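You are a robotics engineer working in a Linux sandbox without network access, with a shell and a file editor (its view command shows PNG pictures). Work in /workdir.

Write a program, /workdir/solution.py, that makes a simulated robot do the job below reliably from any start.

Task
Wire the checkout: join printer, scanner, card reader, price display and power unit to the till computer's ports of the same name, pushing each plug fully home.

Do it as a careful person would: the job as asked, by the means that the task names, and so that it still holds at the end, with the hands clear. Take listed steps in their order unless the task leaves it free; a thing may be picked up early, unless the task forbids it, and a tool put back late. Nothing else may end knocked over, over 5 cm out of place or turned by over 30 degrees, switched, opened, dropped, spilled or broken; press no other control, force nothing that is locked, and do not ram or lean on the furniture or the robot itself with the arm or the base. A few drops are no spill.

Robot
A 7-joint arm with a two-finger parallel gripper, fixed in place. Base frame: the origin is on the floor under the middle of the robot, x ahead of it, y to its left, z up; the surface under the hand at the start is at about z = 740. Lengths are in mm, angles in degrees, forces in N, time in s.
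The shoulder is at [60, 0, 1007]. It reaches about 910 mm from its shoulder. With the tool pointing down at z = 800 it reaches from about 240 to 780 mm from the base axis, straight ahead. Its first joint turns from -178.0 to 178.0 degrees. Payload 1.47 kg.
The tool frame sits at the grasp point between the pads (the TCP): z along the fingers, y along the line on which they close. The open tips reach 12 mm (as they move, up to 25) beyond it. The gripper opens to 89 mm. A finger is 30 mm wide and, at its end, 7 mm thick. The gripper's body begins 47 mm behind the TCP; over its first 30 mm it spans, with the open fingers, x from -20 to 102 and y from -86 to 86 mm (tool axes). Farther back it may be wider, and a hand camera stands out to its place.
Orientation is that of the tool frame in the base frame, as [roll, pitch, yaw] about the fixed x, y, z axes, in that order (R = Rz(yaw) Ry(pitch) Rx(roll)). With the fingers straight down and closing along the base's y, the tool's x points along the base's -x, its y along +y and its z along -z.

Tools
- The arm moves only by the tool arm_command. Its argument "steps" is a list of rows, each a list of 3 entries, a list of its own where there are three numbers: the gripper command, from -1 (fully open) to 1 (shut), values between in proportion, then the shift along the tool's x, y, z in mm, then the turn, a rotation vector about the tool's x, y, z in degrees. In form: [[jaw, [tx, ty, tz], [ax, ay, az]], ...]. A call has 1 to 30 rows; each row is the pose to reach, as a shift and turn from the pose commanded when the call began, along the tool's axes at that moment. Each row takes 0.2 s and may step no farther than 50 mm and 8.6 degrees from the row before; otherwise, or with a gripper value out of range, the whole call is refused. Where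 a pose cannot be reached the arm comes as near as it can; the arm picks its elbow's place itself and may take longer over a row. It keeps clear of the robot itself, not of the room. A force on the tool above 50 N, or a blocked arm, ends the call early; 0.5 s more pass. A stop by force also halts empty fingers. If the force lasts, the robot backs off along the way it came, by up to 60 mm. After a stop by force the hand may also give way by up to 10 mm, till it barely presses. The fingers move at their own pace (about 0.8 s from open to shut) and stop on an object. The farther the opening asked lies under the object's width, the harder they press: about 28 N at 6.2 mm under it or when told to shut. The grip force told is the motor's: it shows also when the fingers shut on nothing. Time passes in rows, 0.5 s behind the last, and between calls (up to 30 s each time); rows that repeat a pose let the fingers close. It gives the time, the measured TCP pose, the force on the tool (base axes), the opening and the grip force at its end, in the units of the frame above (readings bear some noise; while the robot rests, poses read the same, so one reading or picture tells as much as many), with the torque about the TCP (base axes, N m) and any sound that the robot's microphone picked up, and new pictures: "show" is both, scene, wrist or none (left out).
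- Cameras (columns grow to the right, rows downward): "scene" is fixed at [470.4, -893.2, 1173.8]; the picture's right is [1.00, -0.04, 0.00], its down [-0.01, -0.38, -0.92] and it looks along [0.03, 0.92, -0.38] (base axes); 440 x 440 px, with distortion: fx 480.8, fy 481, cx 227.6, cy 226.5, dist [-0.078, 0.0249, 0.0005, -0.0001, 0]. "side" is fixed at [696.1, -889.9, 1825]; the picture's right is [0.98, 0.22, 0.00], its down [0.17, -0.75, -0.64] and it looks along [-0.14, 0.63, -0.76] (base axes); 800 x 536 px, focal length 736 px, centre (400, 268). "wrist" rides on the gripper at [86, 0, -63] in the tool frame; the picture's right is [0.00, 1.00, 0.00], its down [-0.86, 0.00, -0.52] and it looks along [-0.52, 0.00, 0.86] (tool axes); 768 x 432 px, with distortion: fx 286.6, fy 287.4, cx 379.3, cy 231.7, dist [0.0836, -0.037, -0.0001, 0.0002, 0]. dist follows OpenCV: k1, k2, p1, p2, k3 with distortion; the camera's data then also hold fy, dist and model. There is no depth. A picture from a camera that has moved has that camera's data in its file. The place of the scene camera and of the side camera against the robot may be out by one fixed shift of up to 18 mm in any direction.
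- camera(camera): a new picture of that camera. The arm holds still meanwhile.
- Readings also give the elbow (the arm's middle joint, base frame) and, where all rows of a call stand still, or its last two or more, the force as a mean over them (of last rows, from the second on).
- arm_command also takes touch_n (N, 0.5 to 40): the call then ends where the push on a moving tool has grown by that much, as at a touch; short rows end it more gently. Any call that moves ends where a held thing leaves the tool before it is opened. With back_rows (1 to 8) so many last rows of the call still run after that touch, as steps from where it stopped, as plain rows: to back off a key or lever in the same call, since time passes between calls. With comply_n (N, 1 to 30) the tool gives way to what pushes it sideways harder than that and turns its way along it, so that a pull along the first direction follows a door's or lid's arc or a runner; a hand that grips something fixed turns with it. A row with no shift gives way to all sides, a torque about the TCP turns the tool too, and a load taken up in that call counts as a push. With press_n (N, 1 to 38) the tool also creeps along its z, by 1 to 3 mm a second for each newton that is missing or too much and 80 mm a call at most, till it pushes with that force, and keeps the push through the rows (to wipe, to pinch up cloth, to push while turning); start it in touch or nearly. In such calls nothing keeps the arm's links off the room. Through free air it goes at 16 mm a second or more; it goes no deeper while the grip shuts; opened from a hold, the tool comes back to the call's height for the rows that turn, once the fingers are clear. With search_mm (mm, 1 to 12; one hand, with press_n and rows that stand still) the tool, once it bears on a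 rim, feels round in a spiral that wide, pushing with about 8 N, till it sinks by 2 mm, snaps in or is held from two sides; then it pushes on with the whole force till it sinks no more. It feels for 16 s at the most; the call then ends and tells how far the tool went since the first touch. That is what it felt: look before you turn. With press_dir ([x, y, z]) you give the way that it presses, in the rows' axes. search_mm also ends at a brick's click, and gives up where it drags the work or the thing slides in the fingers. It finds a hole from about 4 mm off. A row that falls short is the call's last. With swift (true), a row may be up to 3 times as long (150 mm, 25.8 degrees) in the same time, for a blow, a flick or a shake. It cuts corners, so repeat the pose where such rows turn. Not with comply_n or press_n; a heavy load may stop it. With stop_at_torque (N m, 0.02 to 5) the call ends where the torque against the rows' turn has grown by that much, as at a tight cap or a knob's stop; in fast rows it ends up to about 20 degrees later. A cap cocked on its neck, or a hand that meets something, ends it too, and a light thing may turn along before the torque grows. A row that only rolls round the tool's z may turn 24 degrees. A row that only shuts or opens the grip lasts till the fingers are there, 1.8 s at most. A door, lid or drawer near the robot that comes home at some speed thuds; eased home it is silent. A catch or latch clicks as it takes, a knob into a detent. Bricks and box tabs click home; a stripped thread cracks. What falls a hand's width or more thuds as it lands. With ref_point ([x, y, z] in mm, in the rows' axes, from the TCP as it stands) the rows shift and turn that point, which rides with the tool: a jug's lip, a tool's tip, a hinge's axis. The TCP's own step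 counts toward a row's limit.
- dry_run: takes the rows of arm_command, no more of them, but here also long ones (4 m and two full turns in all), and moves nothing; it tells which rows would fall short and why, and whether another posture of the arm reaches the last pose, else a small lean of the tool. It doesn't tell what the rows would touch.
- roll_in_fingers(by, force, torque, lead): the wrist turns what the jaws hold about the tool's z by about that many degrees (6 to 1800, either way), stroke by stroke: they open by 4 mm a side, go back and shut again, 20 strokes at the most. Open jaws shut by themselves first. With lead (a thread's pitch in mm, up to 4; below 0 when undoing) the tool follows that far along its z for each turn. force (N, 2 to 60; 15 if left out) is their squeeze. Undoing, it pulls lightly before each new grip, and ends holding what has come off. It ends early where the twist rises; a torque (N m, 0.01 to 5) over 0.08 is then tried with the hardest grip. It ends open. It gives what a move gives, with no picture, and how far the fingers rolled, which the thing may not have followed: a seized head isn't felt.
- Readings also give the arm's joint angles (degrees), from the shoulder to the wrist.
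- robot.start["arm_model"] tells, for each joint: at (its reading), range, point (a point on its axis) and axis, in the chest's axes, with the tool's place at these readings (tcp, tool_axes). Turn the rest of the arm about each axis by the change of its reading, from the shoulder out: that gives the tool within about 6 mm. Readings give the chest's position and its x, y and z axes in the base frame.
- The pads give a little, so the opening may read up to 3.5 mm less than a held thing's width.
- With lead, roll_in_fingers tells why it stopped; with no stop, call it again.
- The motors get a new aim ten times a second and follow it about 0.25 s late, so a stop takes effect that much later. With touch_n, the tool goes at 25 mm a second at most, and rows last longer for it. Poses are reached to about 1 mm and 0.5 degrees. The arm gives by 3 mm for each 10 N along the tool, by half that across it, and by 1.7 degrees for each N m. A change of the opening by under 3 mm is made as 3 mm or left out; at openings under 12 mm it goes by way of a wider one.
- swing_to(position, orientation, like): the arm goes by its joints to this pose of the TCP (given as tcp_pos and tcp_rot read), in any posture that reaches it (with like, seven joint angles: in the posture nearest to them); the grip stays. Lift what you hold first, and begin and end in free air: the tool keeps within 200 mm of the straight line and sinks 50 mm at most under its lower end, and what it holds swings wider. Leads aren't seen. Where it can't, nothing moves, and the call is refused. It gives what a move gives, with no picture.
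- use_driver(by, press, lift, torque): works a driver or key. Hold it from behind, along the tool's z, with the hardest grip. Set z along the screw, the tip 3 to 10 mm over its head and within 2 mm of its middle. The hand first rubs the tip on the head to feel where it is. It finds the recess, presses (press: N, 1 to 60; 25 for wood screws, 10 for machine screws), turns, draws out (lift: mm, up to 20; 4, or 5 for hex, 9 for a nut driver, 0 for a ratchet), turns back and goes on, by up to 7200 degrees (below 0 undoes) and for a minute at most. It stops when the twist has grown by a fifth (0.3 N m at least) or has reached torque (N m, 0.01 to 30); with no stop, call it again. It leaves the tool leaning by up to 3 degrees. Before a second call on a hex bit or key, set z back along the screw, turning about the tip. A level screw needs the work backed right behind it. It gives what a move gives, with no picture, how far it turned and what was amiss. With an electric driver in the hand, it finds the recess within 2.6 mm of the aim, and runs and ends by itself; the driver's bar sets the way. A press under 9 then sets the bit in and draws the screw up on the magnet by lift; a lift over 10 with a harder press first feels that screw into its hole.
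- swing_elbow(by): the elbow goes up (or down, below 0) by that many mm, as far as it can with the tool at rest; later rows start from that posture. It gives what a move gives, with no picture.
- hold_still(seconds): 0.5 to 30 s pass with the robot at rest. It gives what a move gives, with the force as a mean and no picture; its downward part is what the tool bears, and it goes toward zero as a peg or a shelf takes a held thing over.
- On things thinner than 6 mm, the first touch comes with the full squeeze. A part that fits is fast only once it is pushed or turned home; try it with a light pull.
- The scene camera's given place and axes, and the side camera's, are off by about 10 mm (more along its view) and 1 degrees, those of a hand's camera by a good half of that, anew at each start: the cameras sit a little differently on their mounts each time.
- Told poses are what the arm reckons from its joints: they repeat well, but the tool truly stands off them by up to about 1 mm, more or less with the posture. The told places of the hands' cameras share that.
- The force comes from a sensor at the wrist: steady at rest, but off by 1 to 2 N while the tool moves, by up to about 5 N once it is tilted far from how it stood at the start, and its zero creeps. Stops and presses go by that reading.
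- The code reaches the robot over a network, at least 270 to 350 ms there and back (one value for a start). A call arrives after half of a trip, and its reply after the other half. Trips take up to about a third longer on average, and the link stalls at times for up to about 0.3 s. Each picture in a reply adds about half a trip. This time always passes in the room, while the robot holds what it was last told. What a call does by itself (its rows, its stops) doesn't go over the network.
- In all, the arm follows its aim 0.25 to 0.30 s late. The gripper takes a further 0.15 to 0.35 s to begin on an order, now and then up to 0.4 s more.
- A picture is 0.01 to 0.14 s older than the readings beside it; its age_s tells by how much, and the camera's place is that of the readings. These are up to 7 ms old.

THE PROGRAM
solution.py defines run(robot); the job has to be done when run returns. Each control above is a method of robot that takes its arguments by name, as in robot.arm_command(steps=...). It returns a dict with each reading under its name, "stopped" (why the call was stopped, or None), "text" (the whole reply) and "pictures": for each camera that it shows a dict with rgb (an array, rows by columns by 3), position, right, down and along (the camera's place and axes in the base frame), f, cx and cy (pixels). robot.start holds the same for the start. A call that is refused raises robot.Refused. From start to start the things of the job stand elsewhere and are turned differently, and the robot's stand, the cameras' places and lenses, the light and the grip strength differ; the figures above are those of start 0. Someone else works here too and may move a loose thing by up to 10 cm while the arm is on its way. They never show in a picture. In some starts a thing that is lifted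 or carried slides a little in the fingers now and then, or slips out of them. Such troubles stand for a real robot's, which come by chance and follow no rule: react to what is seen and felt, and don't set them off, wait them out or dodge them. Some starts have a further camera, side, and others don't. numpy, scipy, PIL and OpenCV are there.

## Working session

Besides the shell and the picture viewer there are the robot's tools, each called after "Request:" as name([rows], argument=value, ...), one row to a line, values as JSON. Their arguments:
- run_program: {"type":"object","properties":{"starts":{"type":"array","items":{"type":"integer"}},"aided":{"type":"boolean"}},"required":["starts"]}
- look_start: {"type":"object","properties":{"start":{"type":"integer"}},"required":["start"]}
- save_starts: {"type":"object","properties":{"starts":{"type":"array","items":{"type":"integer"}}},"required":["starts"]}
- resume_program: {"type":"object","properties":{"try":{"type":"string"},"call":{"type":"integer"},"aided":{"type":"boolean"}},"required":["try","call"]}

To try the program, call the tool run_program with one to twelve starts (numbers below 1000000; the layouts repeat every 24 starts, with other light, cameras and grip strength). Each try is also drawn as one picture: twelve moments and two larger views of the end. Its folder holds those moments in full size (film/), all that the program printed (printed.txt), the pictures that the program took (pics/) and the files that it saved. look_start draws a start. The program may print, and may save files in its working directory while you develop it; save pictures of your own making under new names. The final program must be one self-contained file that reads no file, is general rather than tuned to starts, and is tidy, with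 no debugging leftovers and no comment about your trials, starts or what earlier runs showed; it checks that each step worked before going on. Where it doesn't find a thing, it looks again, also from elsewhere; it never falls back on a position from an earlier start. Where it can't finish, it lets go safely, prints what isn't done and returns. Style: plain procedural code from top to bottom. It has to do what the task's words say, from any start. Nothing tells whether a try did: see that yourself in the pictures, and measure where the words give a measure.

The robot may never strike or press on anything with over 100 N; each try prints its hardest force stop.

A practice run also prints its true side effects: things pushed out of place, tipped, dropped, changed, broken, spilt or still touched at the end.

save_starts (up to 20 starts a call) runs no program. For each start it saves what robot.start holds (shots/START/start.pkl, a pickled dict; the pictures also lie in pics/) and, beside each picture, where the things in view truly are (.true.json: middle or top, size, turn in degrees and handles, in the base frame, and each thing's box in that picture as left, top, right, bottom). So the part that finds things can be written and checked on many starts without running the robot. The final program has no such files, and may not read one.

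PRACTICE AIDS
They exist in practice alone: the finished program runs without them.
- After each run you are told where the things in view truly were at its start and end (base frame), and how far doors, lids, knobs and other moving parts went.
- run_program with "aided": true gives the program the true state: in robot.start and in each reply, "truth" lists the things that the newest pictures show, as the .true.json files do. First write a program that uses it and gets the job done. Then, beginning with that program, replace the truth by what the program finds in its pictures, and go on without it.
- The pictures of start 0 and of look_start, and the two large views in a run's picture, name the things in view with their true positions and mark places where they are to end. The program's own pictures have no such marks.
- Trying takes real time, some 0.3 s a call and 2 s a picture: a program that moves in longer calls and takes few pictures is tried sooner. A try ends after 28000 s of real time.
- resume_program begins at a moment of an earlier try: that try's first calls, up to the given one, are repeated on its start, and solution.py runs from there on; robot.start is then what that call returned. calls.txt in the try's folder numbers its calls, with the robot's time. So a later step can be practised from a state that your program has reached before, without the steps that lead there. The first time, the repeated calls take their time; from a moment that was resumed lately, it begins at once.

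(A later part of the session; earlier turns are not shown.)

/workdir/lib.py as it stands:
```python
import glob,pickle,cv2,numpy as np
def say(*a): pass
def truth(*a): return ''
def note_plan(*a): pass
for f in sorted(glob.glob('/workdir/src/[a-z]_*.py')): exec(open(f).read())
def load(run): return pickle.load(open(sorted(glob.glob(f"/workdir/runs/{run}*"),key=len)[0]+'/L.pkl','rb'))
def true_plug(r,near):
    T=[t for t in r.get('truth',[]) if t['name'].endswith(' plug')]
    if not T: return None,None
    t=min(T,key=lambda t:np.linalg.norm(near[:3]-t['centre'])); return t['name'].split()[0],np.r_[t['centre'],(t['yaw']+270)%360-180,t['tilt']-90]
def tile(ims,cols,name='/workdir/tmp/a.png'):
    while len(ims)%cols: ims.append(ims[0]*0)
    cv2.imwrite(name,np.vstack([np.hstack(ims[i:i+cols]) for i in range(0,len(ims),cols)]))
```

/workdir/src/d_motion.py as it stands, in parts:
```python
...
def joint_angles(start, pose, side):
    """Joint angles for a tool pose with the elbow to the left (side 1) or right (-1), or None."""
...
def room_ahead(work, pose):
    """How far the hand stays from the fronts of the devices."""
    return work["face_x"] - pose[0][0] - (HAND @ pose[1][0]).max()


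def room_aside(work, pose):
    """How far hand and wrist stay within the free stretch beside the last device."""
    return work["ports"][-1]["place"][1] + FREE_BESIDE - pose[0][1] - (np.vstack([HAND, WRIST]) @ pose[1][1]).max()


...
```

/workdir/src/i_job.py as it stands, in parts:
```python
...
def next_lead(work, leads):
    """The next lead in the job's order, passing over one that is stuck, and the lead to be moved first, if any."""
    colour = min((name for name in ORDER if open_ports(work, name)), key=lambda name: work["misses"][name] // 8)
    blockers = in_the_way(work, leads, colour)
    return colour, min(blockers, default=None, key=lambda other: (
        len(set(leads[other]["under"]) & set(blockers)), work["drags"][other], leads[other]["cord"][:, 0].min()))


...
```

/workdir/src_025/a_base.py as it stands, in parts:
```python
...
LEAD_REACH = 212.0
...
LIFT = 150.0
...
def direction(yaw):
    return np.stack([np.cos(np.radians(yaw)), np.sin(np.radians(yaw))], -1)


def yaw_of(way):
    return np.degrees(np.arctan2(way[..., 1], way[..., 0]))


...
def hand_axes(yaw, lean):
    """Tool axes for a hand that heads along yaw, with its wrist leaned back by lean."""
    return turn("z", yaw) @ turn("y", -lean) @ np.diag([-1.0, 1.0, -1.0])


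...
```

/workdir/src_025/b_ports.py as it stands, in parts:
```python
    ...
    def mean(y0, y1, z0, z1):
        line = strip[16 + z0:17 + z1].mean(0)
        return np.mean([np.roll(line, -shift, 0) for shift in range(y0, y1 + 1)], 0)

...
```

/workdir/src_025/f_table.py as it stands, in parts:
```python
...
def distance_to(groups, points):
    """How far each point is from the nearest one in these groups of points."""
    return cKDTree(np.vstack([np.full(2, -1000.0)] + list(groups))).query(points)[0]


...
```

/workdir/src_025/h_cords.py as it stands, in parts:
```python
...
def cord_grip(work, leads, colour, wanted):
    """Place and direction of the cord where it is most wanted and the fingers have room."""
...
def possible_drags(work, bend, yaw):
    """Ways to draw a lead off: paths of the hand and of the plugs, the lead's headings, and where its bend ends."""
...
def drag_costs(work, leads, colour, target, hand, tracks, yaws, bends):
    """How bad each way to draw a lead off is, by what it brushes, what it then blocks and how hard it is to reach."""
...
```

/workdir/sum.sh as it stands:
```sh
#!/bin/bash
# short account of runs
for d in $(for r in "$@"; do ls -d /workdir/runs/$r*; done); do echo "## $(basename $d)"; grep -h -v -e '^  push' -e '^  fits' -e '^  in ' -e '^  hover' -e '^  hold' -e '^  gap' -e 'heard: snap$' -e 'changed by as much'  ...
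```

Request:
run_program(starts=[148,128,129,130,131,135,136,137,138,139,140,143], aided=false)

```text
start 148: the program ran to its end; ended at 824 s after 332 calls; force stops 0; side effects: none; picture: runs/026_start148/film.png
truly, at the start (base frame, mm): blue lead middle [513.0, 227.0, 743.0]; blue plug middle [622.0, 295.0, 746.0], turned -80.0 degrees; blue plug middle [639.0, 201.0, 746.0], turned -80.0 degrees; green lead middle [414.0, -102.0, 743.0]; green plug middle [541.0, -83.0, 746.0], turned -104.0 degrees; green plug middle [518.0, -177.0, 746.0], turned -104.0 degrees; yellow lead middle [511.0, 68.0, 743.0]; yellow plug middle [623.0, 135.0, 746.0], turned -81.0 degrees; yellow plug middle [638.0, 40.0, 746.0], turned -81.0 degrees; white lead middle [416.0, -271.0, 743.0]; white plug middle [542.0, -254.0, 746.0], turned -104.0 degrees; white plug middle [519.0, -347.0, 746.0], turned -104.0 degrees; red lead middle [541.0, -208.0, 745.0]; red plug middle [646.0, -137.0, 746.0], turned -81.0 degrees; red plug middle [661.0, -231.0, 746.0], turned -81.0 degrees
truly, at the end (base frame, mm): blue lead middle [590.0, 119.0, 753.0]; blue plug middle [696.0, 235.0, 771.0], turned -89.0 degrees; blue plug middle [696.0, 7.0, 770.0], turned -91.0 degrees; green lead middle [582.0, 39.0, 754.0]; green plug middle [696.0, 105.0, 770.0], turned -90.0 degrees; green plug middle [696.0, -39.0, 771.0], turned -90.0 degrees; yellow lead middle [586.0, -184.0, 751.0]; yellow plug middle [698.0, -85.0, 770.0], turned -90.0 degrees; yellow plug middle [698.0, -275.0, 770.0], turned -90.0 degrees; white lead middle [595.0, -251.0, 754.0]; white plug middle [696.0, -131.0, 771.0], turned -90.0 degrees; white plug middle [696.0, -375.0, 770.0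], turned -91.0 degrees; red lead middle [608.0, -325.0, 753.0]; red plug middle [696.0, -177.0, 770.0], turned -90.0 degrees; red plug middle [696.0, -472.0, 771.0], turned -89.0 degrees
All ten plugs are home.

start 128: the program ran to its end; ended at 909 s after 353 calls; force stops 0; side effects: none; picture: runs/026_start128/film.png
truly, at the start (base frame, mm): blue lead middle [484.0, 283.0, 743.0]; blue plug middle [601.0, 334.0, 746.0], turned -89.0 degrees; blue plug middle [604.0, 238.0, 746.0], turned -89.0 degrees; green lead middle [427.0, -49.0, 743.0]; green plug middle [555.0, -54.0, 746.0], turned -114.0 degrees; green plug middle [516.0, -142.0, 746.0], turned -114.0 degrees; yellow lead middle [560.0, 131.0, 743.0]; yellow plug middle [685.0, 167.0, 746.0], turned -96.0 degrees; yellow plug middle [675.0, 71.0, 746.0], turned -96.0 degrees; white lead middle [523.0, -357.0, 743.0]; white plug middle [651.0, -362.0, 746.0], turned -114.0 degrees; white plug middle [612.0, -450.0, 746.0], turned -114.0 degrees; red lead middle [578.0, -149.0, 745.0]; red plug middle [646.0, -55.0, 746.0], turned -62.0 degrees; red plug middle [691.0, -140.0, 746.0], turned -61.0 degrees
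truly, at the end (base frame, mm): blue lead middle [590.0, 172.0, 753.0]; blue plug middle [696.0, 284.0, 770.0], turned -88.0 degrees; blue plug middle [696.0, 58.0, 770.0], turned -90.0 degrees; green lead middle [582.0, 89.0, 753.0]; green plug middle [696.0, 155.0, 771.0], turned -89.0 degrees; green plug middle [696.0, 11.0, 771.0], turned -90.0 degrees; yellow lead middle [586.0, -134.0, 751.0]; yellow plug middle [698.0, -35.0, 770.0], turned -90.0 degrees; yellow plug middle [698.0, -225.0, 770.0], turned -90.0 degrees; white lead middle [594.0, -203.0, 753.0]; white plug middle [696.0, -81.0, 771.0], turned -89.0 degrees; white plug middle [696.0, -325.0, 771.0], turned -91.0 degrees; red lead middle [612.0, -269.0, 754.0]; red plug middle [696.0, -127.0, 771.0], turned -90.0 degrees; red plug middle [697.0, -422.0, 771.0], turned -90.0 degrees
All ten plugs are home.

start 129: the program ran to its end; ended at 1657 s after 722 calls; force stops 0; side effects: none; picture: runs/026_start129/film.png
truly, at the start (base frame, mm): blue lead middle [478.0, 312.0, 743.0]; blue plug middle [607.0, 311.0, 746.0], turned -112.0 degrees; blue plug middle [570.0, 222.0, 747.0], turned -113.0 degrees; green lead middle [553.0, -70.0, 743.0]; green plug middle [674.0, -35.0, 746.0], turned -98.0 degrees; green plug middle [661.0, -130.0, 746.0], turned -98.0 degrees; yellow lead middle [530.0, 194.0, 743.0]; yellow plug middle [649.0, 246.0, 746.0], turned -88.0 degrees; yellow plug middle [652.0, 150.0, 746.0], turned -88.0 degrees; white lead middle [449.0, -109.0, 743.0]; white plug middle [577.0, -114.0, 746.0], turned -114.0 degrees; white plug middle [538.0, -201.0, 746.0], turned -114.0 degrees; red lead middle [542.0, 54.0, 743.0]; red plug middle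 [660.0, 105.0, 746.0], turned -89.0 degrees; red plug middle [662.0, 9.0, 746.0], turned -89.0 degrees
truly, at the end (base frame, mm): blue lead middle [591.0, 275.0, 752.0]; blue plug middle [696.0, 385.0, 770.0], turned -89.0 degrees; blue plug middle [696.0, 158.0, 770.0], turned -90.0 degrees; green lead middle [588.0, 165.0, 752.0]; green plug middle [696.0, 255.0, 771.0], turned -90.0 degrees; green plug middle [696.0, 111.0, 771.0], turned -90.0 degrees; yellow lead middle [586.0, -36.0, 751.0]; yellow plug middle [698.0, 65.0, 770.0], turned -89.0 degrees; yellow plug middle [698.0, -124.0, 770.0], turned -91.0 degrees; white lead middle [331.0, 47.0, 750.0]; white plug middle [375.0, -19.0, 749.0], turned -98.0 degrees; white plug middle [428.0, -48.0, 746.0], turned -137.0 degrees; red lead middle [608.0, -176.0, 753.0]; red plug middle [696.0, -27.0, 770.0], turned -90.0 degrees; red plug middle [697.0, -322.0, 770.0], turned -91.0 degrees
Not done: not joined to the till: price display

start 130: the program ran to its end; ended at 875 s after 368 calls; force stops 0; side effects: none; picture: runs/026_start130/film.png
truly, at the start (base frame, mm): blue lead middle [463.0, 223.0, 743.0]; blue plug middle [564.0, 302.0, 746.0], turned -74.0 degrees; blue plug middle [590.0, 209.0, 746.0], turned -74.0 degrees; green lead middle [441.0, -62.0, 743.0]; green plug middle [569.0, -51.0, 746.0], turned -107.0 degrees; green plug middle [541.0, -143.0, 746.0], turned -107.0 degrees; yellow lead middle [503.0, 51.0, 743.0]; yellow plug middle [597.0, 141.0, 746.0], turned -68.0 degrees; yellow plug middle [633.0, 51.0, 746.0], turned -68.0 degrees; white lead middle [545.0, -322.0, 743.0]; white plug middle [665.0, -279.0, 746.0], turned -93.0 degrees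; white plug middle [661.0, -375.0, 746.0], turned -93.0 degrees; red lead middle [548.0, -72.0, 743.0]; red plug middle [658.0, -25.0, 746.0], turned -82.0 degrees; red plug middle [671.0, -120.0, 746.0], turned -82.0 degrees
truly, at the end (base frame, mm): blue lead middle [621.0, 125.0, 765.0]; blue plug middle [696.0, 285.0, 770.0], turned -88.0 degrees; blue plug middle [696.0, 57.0, 770.0], turned -89.0 degrees; green lead middle [616.0, 42.0, 766.0]; green plug middle [696.0, 155.0, 770.0], turned -89.0 degrees; green plug middle [696.0, 11.0, 769.0], turned -89.0 degrees; yellow lead middle [616.0, -86.0, 755.0]; yellow plug middle [698.0, -35.0, 771.0], turned -90.0 degrees; yellow plug middle [698.0, -225.0, 770.0], turned -90.0 degrees; white lead middle [594.0, -204.0, 752.0]; white plug middle [696.0, -81.0, 771.0], turned -89.0 degrees; white plug middle [696.0, -324.0, 770.0], turned -91.0 degrees; red lead middle [608.0, -272.0, 753.0]; red plug middle [696.0, -127.0, 770.0], turned -90.0 degrees; red plug middle [696.0, -422.0, 770.0], turned -90.0 degrees
All ten plugs are home.

start 131: the program ran to its end; ended at 789 s after 319 calls; force stops 0; side effects: none; picture: runs/026_start131/film.png
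truly, at the start (base frame, mm): blue lead middle [493.0, 371.0, 743.0]; blue plug middle [619.0, 395.0, 746.0], turned -101.0 degrees; blue plug middle [600.0, 301.0, 746.0], turned -101.0 degrees; green lead middle [553.0, -96.0, 743.0]; green plug middle [678.0, -69.0, 746.0], turned -100.0 degrees; green plug middle [662.0, -163.0, 746.0], turned -100.0 degrees; yellow lead middle [497.0, 148.0, 743.0]; yellow plug middle [585.0, 244.0, 746.0], turned -64.0 degrees; yellow plug middle [627.0, 158.0, 746.0], turned -64.0 degrees; white lead middle [531.0, -275.0, 743.0]; white plug middle [657.0, -252.0, 746.0], turned -102.0 degrees; white plug middle [637.0, -346.0, 746.0], turned -102.0 degrees; red lead middle [554.0, 44.0, 743.0]; red plug middle [680.0, 71.0, 746.0], turned -100.0 degrees; red plug middle [663.0, -24.0, 746.0], turned -100.0 degrees
truly, at the end (base frame, mm): blue lead middle [590.0, 273.0, 753.0]; blue plug middle [696.0, 385.0, 771.0], turned -89.0 degrees; blue plug middle [696.0, 158.0, 771.0], turned -91.0 degrees; green lead middle [583.0, 175.0, 753.0]; green plug middle [696.0, 255.0, 771.0], turned -90.0 degrees; green plug middle [696.0, 111.0, 771.0], turned -90.0 degrees; yellow lead middle [586.0, -35.0, 751.0]; yellow plug middle [698.0, 65.0, 770.0], turned -90.0 degrees; yellow plug middle [698.0, -125.0, 770.0], turned -90.0 degrees; white lead middle [594.0, -103.0, 752.0]; white plug middle [696.0, 19.0, 770.0], turned -89.0 degrees; white plug middle [696.0, -225.0, 769.0], turned -90.0 degrees; red lead middle [606.0, -174.0, 754.0]; red plug middle [697.0, -27.0, 770.0], turned -90.0 degrees; red plug middle [696.0, -322.0, 771.0], turned -91.0 degrees
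All ten plugs are home.

start 135: the program ran to its end; ended at 936 s after 373 calls; force stops 0; side effects: none; picture: runs/026_start135/film.png
truly, at the start (base frame, mm): blue lead middle [502.0, 297.0, 743.0]; blue plug middle [618.0, 352.0, 746.0], turned -86.0 degrees; blue plug middle [624.0, 256.0, 746.0], turned -86.0 degrees; green lead middle [452.0, -61.0, 744.0]; green plug middle [571.0, -13.0, 746.0], turned -90.0 degrees; green plug middle [571.0, -109.0, 746.0], turned -90.0 degrees; yellow lead middle [498.0, 120.0, 743.0]; yellow plug middle [603.0, 196.0, 746.0], turned -76.0 degrees; yellow plug middle [626.0, 103.0, 746.0], turned -76.0 degrees; white lead middle [511.0, -239.0, 743.0]; white plug middle [606.0, -152.0, 746.0], turned -70.0 degrees; white plug middle [639.0, -243.0, 746.0], turned -70.0 degrees; red lead middle [549.0, -92.0, 743.0]; red plug middle [643.0, -4.0, 746.0], turned -69.0 degrees; red plug middle [678.0, -94.0, 746.0], turned -69.0 degrees; orange gum box middle [508.0, -510.0, 758.0], turned -92.0 degrees
truly, at the end (base frame, mm): blue lead middle [589.0, 223.0, 753.0]; blue plug middle [696.0, 335.0, 770.0], turned -89.0 degrees; blue plug middle [695.0, 108.0, 771.0], turned -91.0 degrees; green lead middle [582.0, 136.0, 753.0]; green plug middle [696.0, 205.0, 771.0], turned -89.0 degrees; green plug middle [696.0, 61.0, 771.0], turned -90.0 degrees; yellow lead middle [586.0, -84.0, 751.0]; yellow plug middle [698.0, 15.0, 771.0], turned -90.0 degrees; yellow plug middle [698.0, -174.0, 770.0], turned -91.0 degrees; white lead middle [594.0, -154.0, 754.0]; white plug middle [696.0, -31.0, 771.0], turned -90.0 degrees; white plug middle [696.0, -275.0, 771.0], turned -91.0 degrees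; red lead middle [607.0, -225.0, 754.0]; red plug middle [696.0, -77.0, 770.0], turned -90.0 degrees; red plug middle [697.0, -372.0, 771.0], turned -90.0 degrees
All ten plugs are home.

start 136: the program ran to its end; ended at 1047 s after 436 calls; force stops 0; side effects: none; picture: runs/026_start136/film.png
truly, at the start (base frame, mm): blue lead middle [491.0, 133.0, 744.0]; blue plug middle [595.0, 208.0, 746.0], turned -77.0 degrees; blue plug middle [617.0, 115.0, 746.0], turned -76.0 degrees; green lead middle [480.0, -167.0, 744.0]; green plug middle [562.0, -69.0, 747.0], turned -62.0 degrees; green plug middle [607.0, -153.0, 746.0], turned -62.0 degrees; yellow lead middle [558.0, 93.0, 743.0]; yellow plug middle [669.0, 161.0, 746.0], turned -81.0 degrees; yellow plug middle [684.0, 67.0, 746.0], turned -81.0 degrees; white lead middle [484.0, -342.0, 743.0]; white plug middle [612.0, -347.0, 746.0], turned -114.0 degrees; white plug middle [573.0, -435.0, 746.0], turned -114.0 degrees; red lead middle [558.0, -82.0, 743.0]; red plug middle [669.0, -17.0, 746.0], turned -82.0 degrees; red plug middle [683.0, -112.0, 746.0], turned -82.0 degrees
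truly, at the end (base frame, mm): blue lead middle [592.0, 164.0, 751.0]; blue plug middle [696.0, 285.0, 770.0], turned -89.0 degrees; blue plug middle [696.0, 58.0, 770.0], turned -90.0 degrees; green lead middle [581.0, 82.0, 754.0]; green plug middle [696.0, 155.0, 770.0], turned -90.0 degrees; green plug middle [695.0, 11.0, 770.0], turned -90.0 degrees; yellow lead middle [586.0, -129.0, 751.0]; yellow plug middle [698.0, -35.0, 770.0], turned -89.0 degrees; yellow plug middle [698.0, -225.0, 770.0], turned -90.0 degrees; white lead middle [594.0, -205.0, 754.0]; white plug middle [696.0, -81.0, 771.0], turned -90.0 degrees; white plug middle [696.0, -325.0, 770.0], turned -91.0 degrees; red lead middle [608.0, -276.0, 755.0]; red plug middle [696.0, -127.0, 771.0], turned -89.0 degrees; red plug middle [697.0, -422.0, 770.0], turned -90.0 degrees
All ten plugs are home.

start 137: the program ran to its end; ended at 875 s after 348 calls; force stops 0; side effects: none; picture: runs/026_start137/film.png
truly, at the start (base frame, mm): blue lead middle [460.0, 163.0, 743.0]; blue plug middle [571.0, 227.0, 746.0], turned -82.0 degrees; blue plug middle [584.0, 132.0, 746.0], turned -82.0 degrees; green lead middle [479.0, -212.0, 744.0]; green plug middle [583.0, -140.0, 746.0], turned -79.0 degrees; green plug middle [607.0, -234.0, 746.0], turned -78.0 degrees; yellow lead middle [563.0, 144.0, 744.0]; yellow plug middle [682.0, 199.0, 746.0], turned -88.0 degrees; yellow plug middle [685.0, 103.0, 746.0], turned -88.0 degrees; white lead middle [538.0, -374.0, 743.0]; white plug middle [666.0, -364.0, 746.0], turned -108.0 degrees; white plug middle [637.0, -456.0, 746.0], turned -108.0 degrees; red lead middle [532.0, -135.0, 743.0]; red plug middle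 [611.0, -33.0, 746.0], turned -60.0 degrees; red plug middle [659.0, -117.0, 746.0], turned -58.0 degrees
truly, at the end (base frame, mm): blue lead middle [590.0, 174.0, 753.0]; blue plug middle [696.0, 285.0, 770.0], turned -89.0 degrees; blue plug middle [696.0, 58.0, 770.0], turned -91.0 degrees; green lead middle [582.0, 84.0, 753.0]; green plug middle [696.0, 155.0, 771.0], turned -90.0 degrees; green plug middle [696.0, 11.0, 771.0], turned -90.0 degrees; yellow lead middle [586.0, -135.0, 751.0]; yellow plug middle [698.0, -35.0, 770.0], turned -90.0 degrees; yellow plug middle [698.0, -225.0, 770.0], turned -90.0 degrees; white lead middle [594.0, -203.0, 753.0]; white plug middle [696.0, -81.0, 771.0], turned -90.0 degrees; white plug middle [696.0, -325.0, 771.0], turned -90.0 degrees; red lead middle [607.0, -275.0, 753.0]; red plug middle [696.0, -127.0, 770.0], turned -90.0 degrees; red plug middle [697.0, -421.0, 771.0], turned -91.0 degrees
All ten plugs are home.

start 138: the program ran to its end; ended at 935 s after 373 calls; force stops 0; side effects: none; picture: runs/026_start138/film.png
truly, at the start (base frame, mm): blue lead middle [443.0, 283.0, 743.0]; blue plug middle [567.0, 314.0, 746.0], turned -98.0 degrees; blue plug middle [554.0, 219.0, 746.0], turned -98.0 degrees; green lead middle [499.0, -241.0, 744.0]; green plug middle [594.0, -155.0, 746.0], turned -70.0 degrees; green plug middle [627.0, -245.0, 746.0], turned -70.0 degrees; yellow lead middle [449.0, -50.0, 743.0]; yellow plug middle [545.0, 38.0, 746.0], turned -70.0 degrees; yellow plug middle [579.0, -52.0, 746.0], turned -70.0 degrees; white lead middle [436.0, -307.0, 744.0]; white plug middle [532.0, -223.0, 746.0], turned -71.0 degrees; white plug middle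 [564.0, -313.0, 746.0], turned -71.0 degrees; red lead middle [545.0, -151.0, 743.0]; red plug middle [653.0, -82.0, 746.0], turned -79.0 degrees; red plug middle [671.0, -176.0, 746.0], turned -79.0 degrees
truly, at the end (base frame, mm): blue lead middle [590.0, 173.0, 752.0]; blue plug middle [696.0, 285.0, 770.0], turned -89.0 degrees; blue plug middle [696.0, 58.0, 771.0], turned -90.0 degrees; green lead middle [582.0, 78.0, 752.0]; green plug middle [696.0, 155.0, 771.0], turned -90.0 degrees; green plug middle [696.0, 11.0, 770.0], turned -90.0 degrees; yellow lead middle [586.0, -135.0, 751.0]; yellow plug middle [698.0, -35.0, 770.0], turned -90.0 degrees; yellow plug middle [698.0, -225.0, 770.0], turned -90.0 degrees; white lead middle [594.0, -198.0, 753.0]; white plug middle [696.0, -81.0, 771.0], turned -89.0 degrees; white plug middle [696.0, -325.0, 771.0], turned -91.0 degrees; red lead middle [607.0, -272.0, 754.0]; red plug middle [696.0, -127.0, 770.0], turned -90.0 degrees; red plug middle [696.0, -422.0, 771.0], turned -90.0 degrees
All ten plugs are home.

start 139: the program ran to its end; ended at 897 s after 347 calls; force stops 0; side effects: none; picture: runs/026_start139/film.png
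truly, at the start (base frame, mm): blue lead middle [530.0, 379.0, 743.0]; blue plug middle [654.0, 411.0, 746.0], turned -97.0 degrees; blue plug middle [642.0, 316.0, 746.0], turned -97.0 degrees; green lead middle [516.0, -64.0, 744.0]; green plug middle [632.0, -9.0, 746.0], turned -87.0 degrees; green plug middle [637.0, -105.0, 746.0], turned -87.0 degrees; yellow lead middle [557.0, 104.0, 743.0]; yellow plug middle [632.0, 210.0, 746.0], turned -57.0 degrees; yellow plug middle [684.0, 130.0, 746.0], turned -57.0 degrees; white lead middle [543.0, -244.0, 743.0]; white plug middle [647.0, -169.0, 746.0], turned -76.0 degrees; white plug middle [669.0, -262.0, 746.0], turned -76.0 degrees; red lead middle [545.0, -21.0, 743.0]; red plug middle [657.0, 41.0, 746.0], turned -83.0 degrees; red plug middle [670.0, -54.0, 746.0], turned -84.0 degrees
truly, at the end (base frame, mm): blue lead middle [590.0, 223.0, 752.0]; blue plug middle [696.0, 335.0, 770.0], turned -89.0 degrees; blue plug middle [696.0, 107.0, 770.0], turned -91.0 degrees; green lead middle [582.0, 136.0, 752.0]; green plug middle [696.0, 205.0, 771.0], turned -89.0 degrees; green plug middle [696.0, 61.0, 771.0], turned -90.0 degrees; yellow lead middle [586.0, -85.0, 751.0]; yellow plug middle [698.0, 15.0, 770.0], turned -90.0 degrees; yellow plug middle [698.0, -175.0, 770.0], turned -90.0 degrees; white lead middle [593.0, -152.0, 753.0]; white plug middle [695.0, -31.0, 771.0], turned -90.0 degrees; white plug middle [696.0, -275.0, 771.0], turned -91.0 degrees; red lead middle [607.0, -224.0, 753.0]; red plug middle [697.0, -77.0, 770.0], turned -90.0 degrees; red plug middle [696.0, -372.0, 770.0], turned -90.0 degrees
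All ten plugs are home.

start 140: the program ran to its end; ended at 791 s after 319 calls; force stops 0; side effects: none; picture: runs/026_start140/film.png
truly, at the start (base frame, mm): blue lead middle [499.0, 142.0, 743.0]; blue plug middle [608.0, 210.0, 746.0], turned -80.0 degrees; blue plug middle [625.0, 116.0, 746.0], turned -80.0 degrees; green lead middle [561.0, -162.0, 743.0]; green plug middle [687.0, -137.0, 746.0], turned -101.0 degrees; green plug middle [668.0, -231.0, 746.0], turned -101.0 degrees; yellow lead middle [434.0, 23.0, 744.0]; yellow plug middle [555.0, 76.0, 746.0], turned -91.0 degrees; yellow plug middle [555.0, -16.0, 747.0], turned -87.0 degrees; white lead middle [443.0, -378.0, 743.0]; white plug middle [559.0, -324.0, 746.0], turned -87.0 degrees; white plug middle [564.0, -420.0, 746.0], turned -87.0 degrees; red lead middle [514.0, 14.0, 743.0]; red plug middle [644.0, 22.0, 746.0], turned -109.0 degrees; red plug middle [610.0, -69.0, 746.0], turned -105.0 degrees
truly, at the end (base frame, mm): blue lead middle [590.0, 170.0, 753.0]; blue plug middle [696.0, 285.0, 771.0], turned -89.0 degrees; blue plug middle [696.0, 58.0, 770.0], turned -90.0 degrees; green lead middle [582.0, 78.0, 752.0]; green plug middle [696.0, 155.0, 771.0], turned -89.0 degrees; green plug middle [696.0, 12.0, 770.0], turned -90.0 degrees; yellow lead middle [587.0, -128.0, 752.0]; yellow plug middle [698.0, -35.0, 770.0], turned -90.0 degrees; yellow plug middle [699.0, -225.0, 770.0], turned -90.0 degrees; white lead middle [593.0, -200.0, 754.0]; white plug middle [696.0, -81.0, 771.0], turned -89.0 degrees; white plug middle [696.0, -325.0, 771.0], turned -90.0 degrees; red lead middle [606.0, -275.0, 754.0]; red plug middle [696.0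, -127.0, 770.0], turned -90.0 degrees; red plug middle [696.0, -422.0, 770.0], turned -90.0 degrees
All ten plugs are home.

start 143: the program ran to its end; ended at 908 s after 354 calls; force stops 0; side effects: none; picture: runs/026_start143/film.png
truly, at the start (base frame, mm): blue lead middle [419.0, 282.0, 744.0]; blue plug middle [519.0, 387.0, 746.0], turned -59.0 degrees; blue plug middle [527.0, 283.0, 746.0], turned -56.0 degrees; green lead middle [509.0, -173.0, 743.0]; green plug middle [618.0, -88.0, 746.0], turned -65.0 degrees; green plug middle [626.0, -189.0, 746.0], turned -70.0 degrees; yellow lead middle [457.0, 177.0, 744.0]; yellow plug middle [567.0, 230.0, 746.0], turned -88.0 degrees; yellow plug middle [588.0, 136.0, 746.0], turned -90.0 degrees; white lead middle [543.0, -285.0, 743.0]; white plug middle [666.0, -254.0, 746.0], turned -96.0 degrees; white plug middle [654.0, -350.0, 746.0], turned -99.0 degrees; red lead middle [516.0, 61.0, 743.0]; red plug middle [640.0, 92.0, 746.0], turned -98.0 degrees; red plug middle [627.0, -3.0, 746.0], turned -98.0 degrees; orange gum box middle [508.0, -460.0, 758.0], turned -92.0 degrees
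truly, at the end (base frame, mm): blue lead middle [591.0, 267.0, 752.0]; blue plug middle [696.0, 385.0, 771.0], turned -89.0 degrees; blue plug middle [696.0, 158.0, 770.0], turned -91.0 degrees; green lead middle [582.0, 177.0, 752.0]; green plug middle [696.0, 255.0, 771.0], turned -90.0 degrees; green plug middle [696.0, 111.0, 771.0], turned -89.0 degrees; yellow lead middle [586.0, -34.0, 751.0]; yellow plug middle [698.0, 65.0, 770.0], turned -90.0 degrees; yellow plug middle [698.0, -124.0, 770.0], turned -90.0 degrees; white lead middle [594.0, -103.0, 753.0]; white plug middle [696.0, 19.0, 771.0], turned -89.0 degrees; white plug middle [696.0, -225.0, 771.0], turned -90.0 degrees; red lead middle [608.0, -177.0, 756.0]; red plug middle [697.0, -27.0, 770.0], turned -90.0 degrees; red plug middle [697.0, -322.0, 771.0], turned -90.0 degrees
All ten plugs are home.
```

```bash
cd /workdir && cat > brief.sh <<'E'
#!/bin/bash
/workdir/sum.sh "$@" | sed 's/survey \[[0-9 ]*\] //g; s/end calls.*//; s/ [bgywr]>[-0-9]*//g; s/\(\[[0-9]*\] \)*\(\[[0-9]*\] [a-z#]\)/\2/g; s/\(\[[0-9]*\] \)*\(\[[0-9]*\]\) $/..\2/' | tr '\n' ' ' | sed 's/## /\n/g' | cut -c1-${W:-420}
E
chmod +x brief.sh; ./brief.sh 026_; echo; grep -v -e '^  push' -e '^  fits' -e '^  in ' -e '^  gap' runs/026_start129/log.txt | sed -n '/step 9 /,/step 24 /p' | cut -c1-150
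```

```text
026_start128 0.30 P18 [2] park-yb [4] #79 [685.6, 56.7, 794.6] F [-10.5, -3.4, 5.2] w 18.70 the tool went since the first touch: [4.9, -1.5, -2.2] [5] park-gg [8] park-ry [12] regrip-w [15] regrip-r ..[16]  
026_start129 0.19 P19 [2] park-bb [3] park-yb [6] park-rn [9] park-wy [14] #275 [658.8, -287.6, 825.4] F [-0.3, -0.2, -1.3] w 19.20 heard: pop #296 [692.0, -323.1, 794.1] F [0.5, -4.2, -1.5] w 18.90 the tool went since the first touch: [-0.6, -1.4, -0.4] reopened white 19.32 None [15] plan white [660.9 -286.9 746.5 84.1] 19.32 False None [16] plan white [660.6 -287.1 746.5 84.4] 19.32 False None [17] tug-w cord gone 
026_start130 0.24 P19 [2] park-yn [5] park-rg [8] tug-y #148 [519.1, -49.4, 768.9] F [0.1, 0.4, 2.1] w 2.10 heard: pop reopened green 11.56 None [10] tug-y [16] regrip-r ..[17]  
026_start131 0.16 P19 [2] park-yb [7] park-ry [13] regrip-r ..[14]  
026_start135 0.66 P19 [2] park-yb [4] #78 [685.4, 107.4, 795.9] F [-1.2, -0.2, -0.3] w 18.90 the tool went since the first touch: [4.9, -0.6, -2.3] stopped in row 3: it sank and bears ag [5] park-gg [6] park-rg [7] #137 [686.2, 207.5, 797.0] F [-0.4, -0.1, -0.4] w 18.90 the tool went since the first touch: [4.6, 2.1, 3.0] stopped in row 3: it sank and bears aga [8] #168 [683.8, 61.3, 793.6] F [-0.3, 0.2, -0.7] w 18.9
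026_start136 0.16 P18 [2] park-bb swing refused [3] park-yb #47 [359.9, 393.6, 902.6] F [-0.2, 0.3, -0.3] w 0.00 stopped in row 12: the held thing left the tool [5] regrip-b [8] park-rg cord False 6.40 [9] park-rn [12] tug-y [15] regrip-w [17] #319 [673.1, -109.2, 786.4] F [-1.2, -0.3, 1.3] w 31.90 heard: pop reopened white -80.11 None [18] tug-w [20] tug-r ..[21]  
026_start137 0.22 P18 [2] park-yb [5] park-gg [6] park-rg #108 [369.5, 228.8, 914.8] F [0.6, 0.6, 0.0] w 0.00 stopped in row 10: the held thing left the tool [12] regrip-w [14] regrip-r ..[16]  
026_start138 0.13 P18 [4] park-wg [5] park-yg [6] park-gg [7] park-rg [13] regrip-w [16] regrip-r ..[17]  
026_start139 0.11 P19 [2] park-yb [5] park-gg [6] park-rg [9] park-wy [14] regrip-r ..[16]  
026_start140 0.21 P18 [2] park-yb #32 [365.9, -292.8, 915.4] F [0.3, 0.0, -0.4] w 0.00 stopped in row 6: the held thing left the tool [5] park-rg [11] regrip-w ..[14]  
026_start143 0.16 P19 [2] unwind-y [3] park-bb [4] park-yb [6] regrip-b [8] park-rg ..[16]  
026_start148 0.22 P18 [2] park-yb [5] park-rg [10] tug-w [14] regrip-r ..[15]  

== step 9 call 163 y:(412,148,8)(411,232,-8) w:(602,-50,-1)(541,-203,-23) r:(665,9,2)(662,106,6) g/b g/r
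park white yellow [390.8 -74] [248.5 -161.2] 8.29 -1 0.49 0.49
  #166 [390.6, -74.4, 765.3] F [-0.3, -0.1, -0.9] w 20.00 stopped in row 3: the force on the tool changed by as much as was asked; the commanded pose 
  cord True 3.50
== step 10 call 178 y:(412,148,9)(411,232,-8) w:(436,-89,8)(431,-192,13) r:(664,10,2)(662,106,6) g/b g/r
plan yellow [412.1 147.9 746.5 8.5] -124.87 True (15, 0, -1)
  hover [412.5 147.3 747.5 8.8 -0 -0] 1.00 1.4
  hold [-2.3 0 24.4] 15.11 [-3.7 -0.3 26] 14.55 [669.8 -91.4 802.2 0.5] 
  #191 [690.0, -124.8, 796.0] F [-9.7, 0.2, -0.4] w 18.90 heard: snap
== step 11 call 202 y:(445,177,100) w:(436,-89,8)(430,-192,13) r:(664,10,2)(662,106,5) g/b g/r
plan yellow [444.8 177.4 746.5 99.8] 65.42 True (15, 0, 1)
  hover [443.3 180 747 98.9 0.2 0.4] 1.00 1.4
  hold [-2.6 -0 24.4] 14.82 [-5.3 -0.2 25.7] 13.75 [671 31.5 802.5 1.4] 
  #214 [687.9, 65.1, 794.1] F [-9.2, -0.3, 0.2] w 19.20 heard: snap
== step 12 call 225 w:(435,-89,8)(430,-192,13) r:(664,9,2)(662,105,5) g/b g/r y/r
plan white [430.2 -191.5 746.5 12.8] -225.04 True (15, 0, 1)
  hover [430.6 -190.8 746.8 12.7 -0.2 -0.3] 0.90 1.4
  hold [-2.9 0 24.6] 15.25 [-4.6 -0.3 25.9] 12.65 [669.1 -191.2 801.5 2.4] 
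  #237 [689.3, -224.8, 794.8] F [-9.4, 0.5, -0.3] w 18.90 heard: snap
== step 13 call 248 w:(442,-73,76) r:(664,9,2)(662,105,6) g/b g/r y/r
plan white [441.8 -73.1 746.5 75.8] 19.32 True (15, 0, 1)
  hover [441.7 -72.7 746.8 76.7 0.3 -0.1] 1.00 1.4
  hold [-2.3 -0 23.8] 14.56 [-5.5 -0.1 25.8] 10.68 [670.8 -15 801.2 3.8] 
  #259 [689.4, 19.1, 794.8] F [-8.9, 0.2, -0.2] w 19.20 heard: snap
== step 14 call 270 r:(662,105,6)(665,9,4) g/b w/y g/r y/r w/r
plan red [664.6 9 746.5 3.9] -322.21 True (15, 0, 1)
  hover [663.9 8.5 746.9 1.3 1.1 -0.2] 0.88 1.1357596
  #275 [658.8, -287.6, 825.4] F [-0.3, -0.2, -1.3] w 19.20 heard: pop
  hold [-3.3 -0 24.4] 13.69 [-4.3 -0.1 24.3] 14.65 [668.6 -287.7 802.8 -1.2] 
  #296 [692.0, -323.1, 794.1] F [0.5, -4.2, -1.5] w 18.90 the tool went since the first touch: [-0.6, -1.4, -0.4]
  #312 [628.7, -323.0, 770.1] F [0.4, -0.3, -0.9] w 18.90 stopped in row 4: the force on the tool changed by as much as was asked; the commanded pose 
  reopened white 19.32 None
== step 15 call 330 w:(661,-287,84) r:(654,36,70) g/b r/y w/r
plan white [660.9 -286.9 746.5 84.1] 19.32 False None
== step 16 call 336 w:(661,-287,84) r:(654,35,70) g/b r/y w/r
plan white [660.6 -287.1 746.5 84.4] 19.32 False None
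== step 17 call 342 w:(661,-288,84) r:(654,35,70) g/b r/y w/r
tug white [660.8 -287.6] [615.7 -273.3 765.1] [-65.1 54.6]
  cord gone
== step 18 call 350 w:(661,-287,84) r:(654,36,70) g/b r/y w/r
plan white [660.7 -287.3 746.5 84.3] 19.32 False None
== step 19 call 356 w:(661,-288,85) r:(654,35,70) g/b r/y w/r
plan white [660.7 -287.5 746.5 84.7] 19.32 False None
== step 20 call 362 w:(661,-287,84) r:(654,35,70) g/b r/y w/r
tug white [660.8 -287.3] [615.8 -273.4 765.1] [-65.1 54.6]
  cord gone
== step 21 call 370 w:(661,-287,85) r:(654,35,70) g/b r/y w/r
plan white [661 -287.4 746.5 85.1] 19.32 False None
== step 22 call 376 w:(661,-288,84) r:(654,35,70) g/b r/y w/r
plan white [660.9 -287.7 746.5 84.5] 19.32 False None
== step 23 call 382 w:(661,-288,85) r:(654,35,70) g/b r/y w/r
== step 24 call 388 w:(660,-290,87) r:(654,35,70)(636,-325,2) g/b r/y w/r
```

```bash
cd /workdir && python3 maps.py 0.5 4 026_start129:9,10,12,13,14,15,16,17,18,20,30,50
```

```text
(no output)
```

View /workdir/tmp/a.png

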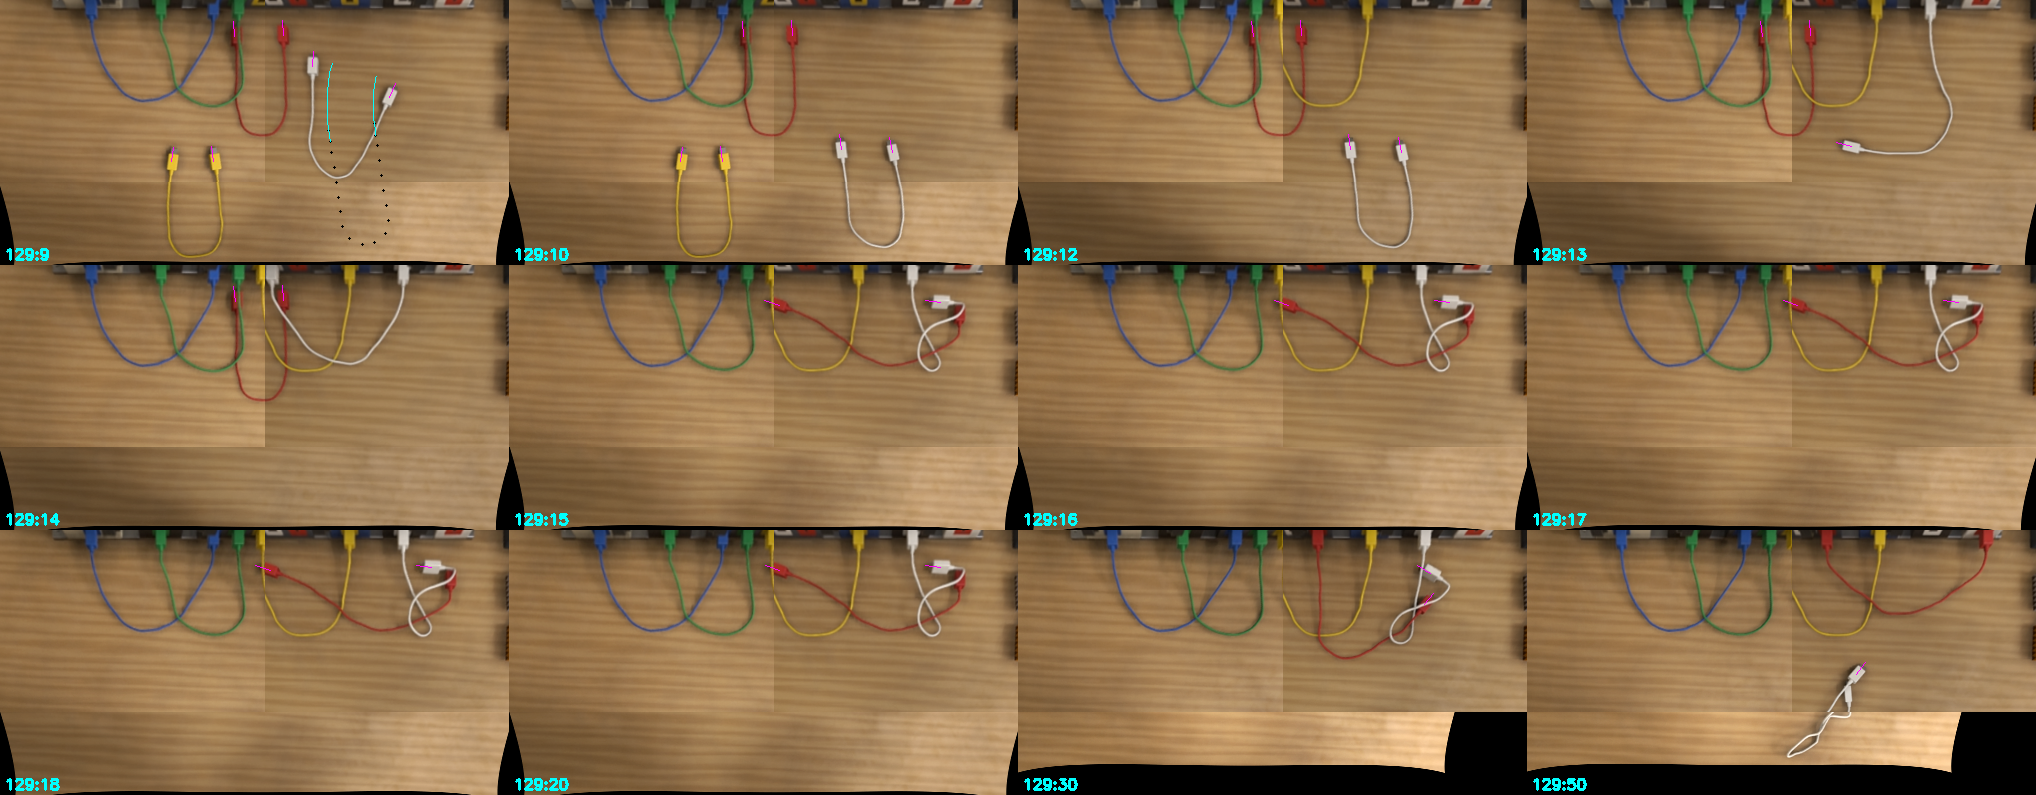

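```bash
cd /workdir && cat > t_park.py <<'E'
from lib import *
import sys,re,time,types
def why(work,path):
    wrist = path[:, 3] - yaw_of(path); out=[]
    for side in (1,-1):
        flip = (100 * side - (wrist.min() + wrist.max()) / 2 + 90) // 180 * 180
        poses = [(row[:3], hand_axes(row[3] + flip, 0)) for row in path]
        s=''
        if not np.all(np.abs(side * (wrist + flip) - 100) < 114): s+='W'
        if not np.all(np.abs(side * (path[:, 3] + flip) - 90) < 155): s+='Y'
        if not all(room_ahead(work, p) > 10 for p in poses): s+='A'
        if not all(room_aside(work, p) > 0 for p in poses): s+='S'
        if not s and not all(joint_angles(work["robot"].start, p, side) is not None for p in poses[::-3] + poses[:1]): s+='K'
        out.append(s)
    return out
for d in sorted(sum([glob.glob(f'runs/{a}*') for a in sys.argv[1:]],[])):
    T=open(d+'/log.txt').read(); L,_,S,model=pickle.load(open(d+'/L.pkl','rb'))
    for blk in T.split('== step ')[1:]:
        m=re.search(r'\npark (\w+) (\w+)',blk)
        if not m: continue
        k=int(blk.split()[0]); _,work,leads=S[k-1]; colour=m.group(1)
        work['robot']=types.SimpleNamespace(start={'arm_model':model,'chest position':L[0][2]['chest position']})
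        target=next_lead(work,leads)[0]
        cord, plugs = leads[colour]["cord"], leads[colour]["plugs"]
        ends = np.array([plug[:2] for plug in plugs]) if len(plugs) == 2 else cord[[np.argmax(cord[:, 0])]]
        bend, cord_yaw = cord_grip(work, leads, colour, distance_to([ends], cord))
        yaw = yaw_of(ends.mean(0) - bend[:2])
        hand, tracks, yaws, bends = possible_drags(work, bend, yaw)
        cost = drag_costs(work, leads, colour, target, hand, tracks, yaws, bends)
        angles = np.array([0, 0.18, 0.44, 0.71]) * np.arcsin(LIFT / LEAD_REACH)
        arc = LEAD_REACH * np.c_[1 - np.cos(angles), np.sin(angles)]
        first=None
        for rank,best in enumerate(np.argsort(cost)[:1500]):
            turned, laid = cord_yaw + yaws[best] - yaws[best, 0], direction(yaws[best, -1])
            path = [(*bend[:2] + ahead * direction(yaw), bend[2] + up, cord_yaw) for ahead, up in arc]
            path += [(*place, bend[2] + LIFT, angle) for place, angle in zip(hand[best, ::2], turned[::2])]
            path += [(*bends[best] + ahead * laid, bend[2] + up + 3, turned[-1]) for ahead, up in arc[::-1]]
            w=why(work,np.array(path)); first=first or (w,bends[best].round(),round(cost[best],1))
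            if '' in w: break
        if rank>0: print(d[9:],k,colour[0],target[0],'bend',bend[:2].round(),round(cord_yaw),first,'-> rank',rank,bends[best].round(),round(cost[best],1))
E
python3 t_park.py 026_ 025_start134 024_start62 024_start70 | sed 's/np.float64//g; s/array//g'
```

```text
start62 6 r g bend [467. -48.] 83 (['W', 'W'], ([341., 407.]), (2.5)) -> rank 54 [ 216. -463.] 5.3
start62 13 r r bend [580. 356.] -22 (['K', 'W'], ([254., 295.]), (1.3)) -> rank 4 [278. 322.] 1.4
start70 7 r g bend [430.   5.] 75 (['W', 'K'], ([323., 439.]), (2.3)) -> rank 16 [291.  59.] 3.5
start70 14 r r bend [519. 459.] -16 (['K', 'W'], ([273., 342.]), (1.0)) -> rank 2 [275. 367.] 1.1
start134 6 r g bend [465. -46.] 80 (['W', 'W'], ([320., 403.]), (2.6)) -> rank 16 [288. -35.] 3.6
start129 6 r g bend [466.  50.] -93 (['W', 'W'], ([497., 509.]), (2.4)) -> rank 57 [ 222. -372.] 3.9
start130 2 y b bend [432.  28.] -66 (['W', 'W'], ([ 262., -446.]), (3.6)) -> rank 72 [ 222. -311.] 6.9
start135 5 g g bend [376. -65.] 83 (['W', 'W'], ([528., 324.]), (2.2)) -> rank 5 [ 239. -254.] 2.6
start135 6 r g bend [ 476. -120.] -73 (['W', 'W'], ([342., 461.]), (2.6)) -> rank 37 [289.  54.] 4.2
start136 9 r g bend [550.  33.] 15 (['A', 'A'], ([236., 199.]), (1.7)) -> rank 47 [ 250. -248.] 3.4
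start138 6 g g bend [ 429. -272.] 103 (['K', 'W'], ([ 479., -485.]), (1.6)) -> rank 13 [ 487. -469.] 2.7
start139 6 r g bend [470. -34.] 96 (['K', 'W'], ([ 236., -414.]), (1.9)) -> rank 1 [320. 434.] 2.4
start140 2 y b bend [361.  27.] 85 (['W', 'W'], ([304., 424.]), (2.3)) -> rank 2 [ 239. -329.] 2.4
start148 5 r g bend [ 479. -200.] -96 (['WA', 'WA'], ([511., 346.]), (3.1)) -> rank 3 [ 255. -532.] 4.2
```

```bash
cd /workdir && grep -v -e '^  push' -e '^  fits' -e '^  in ' -e '^  gap' runs/026_start136/log.txt | sed -n '/step 16 /,/step 20 /p' | cut -c1-130; python3 maps.py 0.5 4 026_start136:16,17,18,20 026_start130:7,8,9,10
```

```text
== step 16 call 290 w:(606,-386,-46) r:(685,-110,-9)(686,-15,-29) g/b w/y g/r g/r y/r w/r
plan white [606 -385.7 746.5 -46] -324.22 True (15, 0, 1)
  hover [605.3 -385.6 746.8 -47.4 -0.3 -0.3] 0.83 1.3977041
  hold [-3.3 0 24.4] 15.31 [-5.8 0.3 26] 12.98 [669.7 -289.8 802 2.3] 
  #306 [688.2, -324.8, 794.6] F [-10.6, 1.3, 0.4] w 18.70 heard: snap
== step 17 call 317 r:(685,-111,-9)(686,-16,-29) g/b w/y g/r g/r y/r w/r
plan red [684.7 -110.6 746.5 -9] -421.38 True (20, 0, 1)
  hover [684.6 -111.5 747 -11.2 1.4 -0.1] 1.00 1.4
  #319 [673.1, -109.2, 786.4] F [-1.2, -0.3, 1.3] w 31.90 heard: pop
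  hold [-2.5 -0 25.6] 18.56 [-3.1 0.6 26.4] 19.43 [667.1 -386.4 802.5 -0.6] 
  #334 [687.4, -421.6, 794.6] F [-10.4, 0.7, 0.7] w 18.70 heard: snap
  reopened white -80.11 None
== step 18 call 355 w:(668,-86,34) r:(665,-45,66) g/b w/y r/y r/w y/r w/r
tug white [668.3 -85.9] [604 -133.2 765.1] [-79.9 -29.1]
  #358 [604.7, -133.1, 768.2] F [-1.3, -0.4, 1.9] w 20.00 stopped in row 3: the force on the tool changed by as much as was asked;
  cord True 2.90
== step 19 call 369 w:(594,-127,17) r:(663,-49,69) g/b w/y r/y r/w y/r
plan white [594.4 -126.6 746.5 16.9] -80.11 True (15, 0, 1)
  hover [594.7 -126.6 746.8 16.9 -0.1 -0.3] 0.93 1.4
  hold [-2.9 -0 23.9] 15.29 [-4.8 0.7 25.3] 12.34 [669.2 -113.2 801.6 3.1] 
  #385 [689.7, -80.8, 794.2] F [-10.5, 0.7, 0.3] w 18.70 heard: snap
== step 20 call 396 r:(663,-50,69) g/b w/y r/y r/w y/r w/r
```

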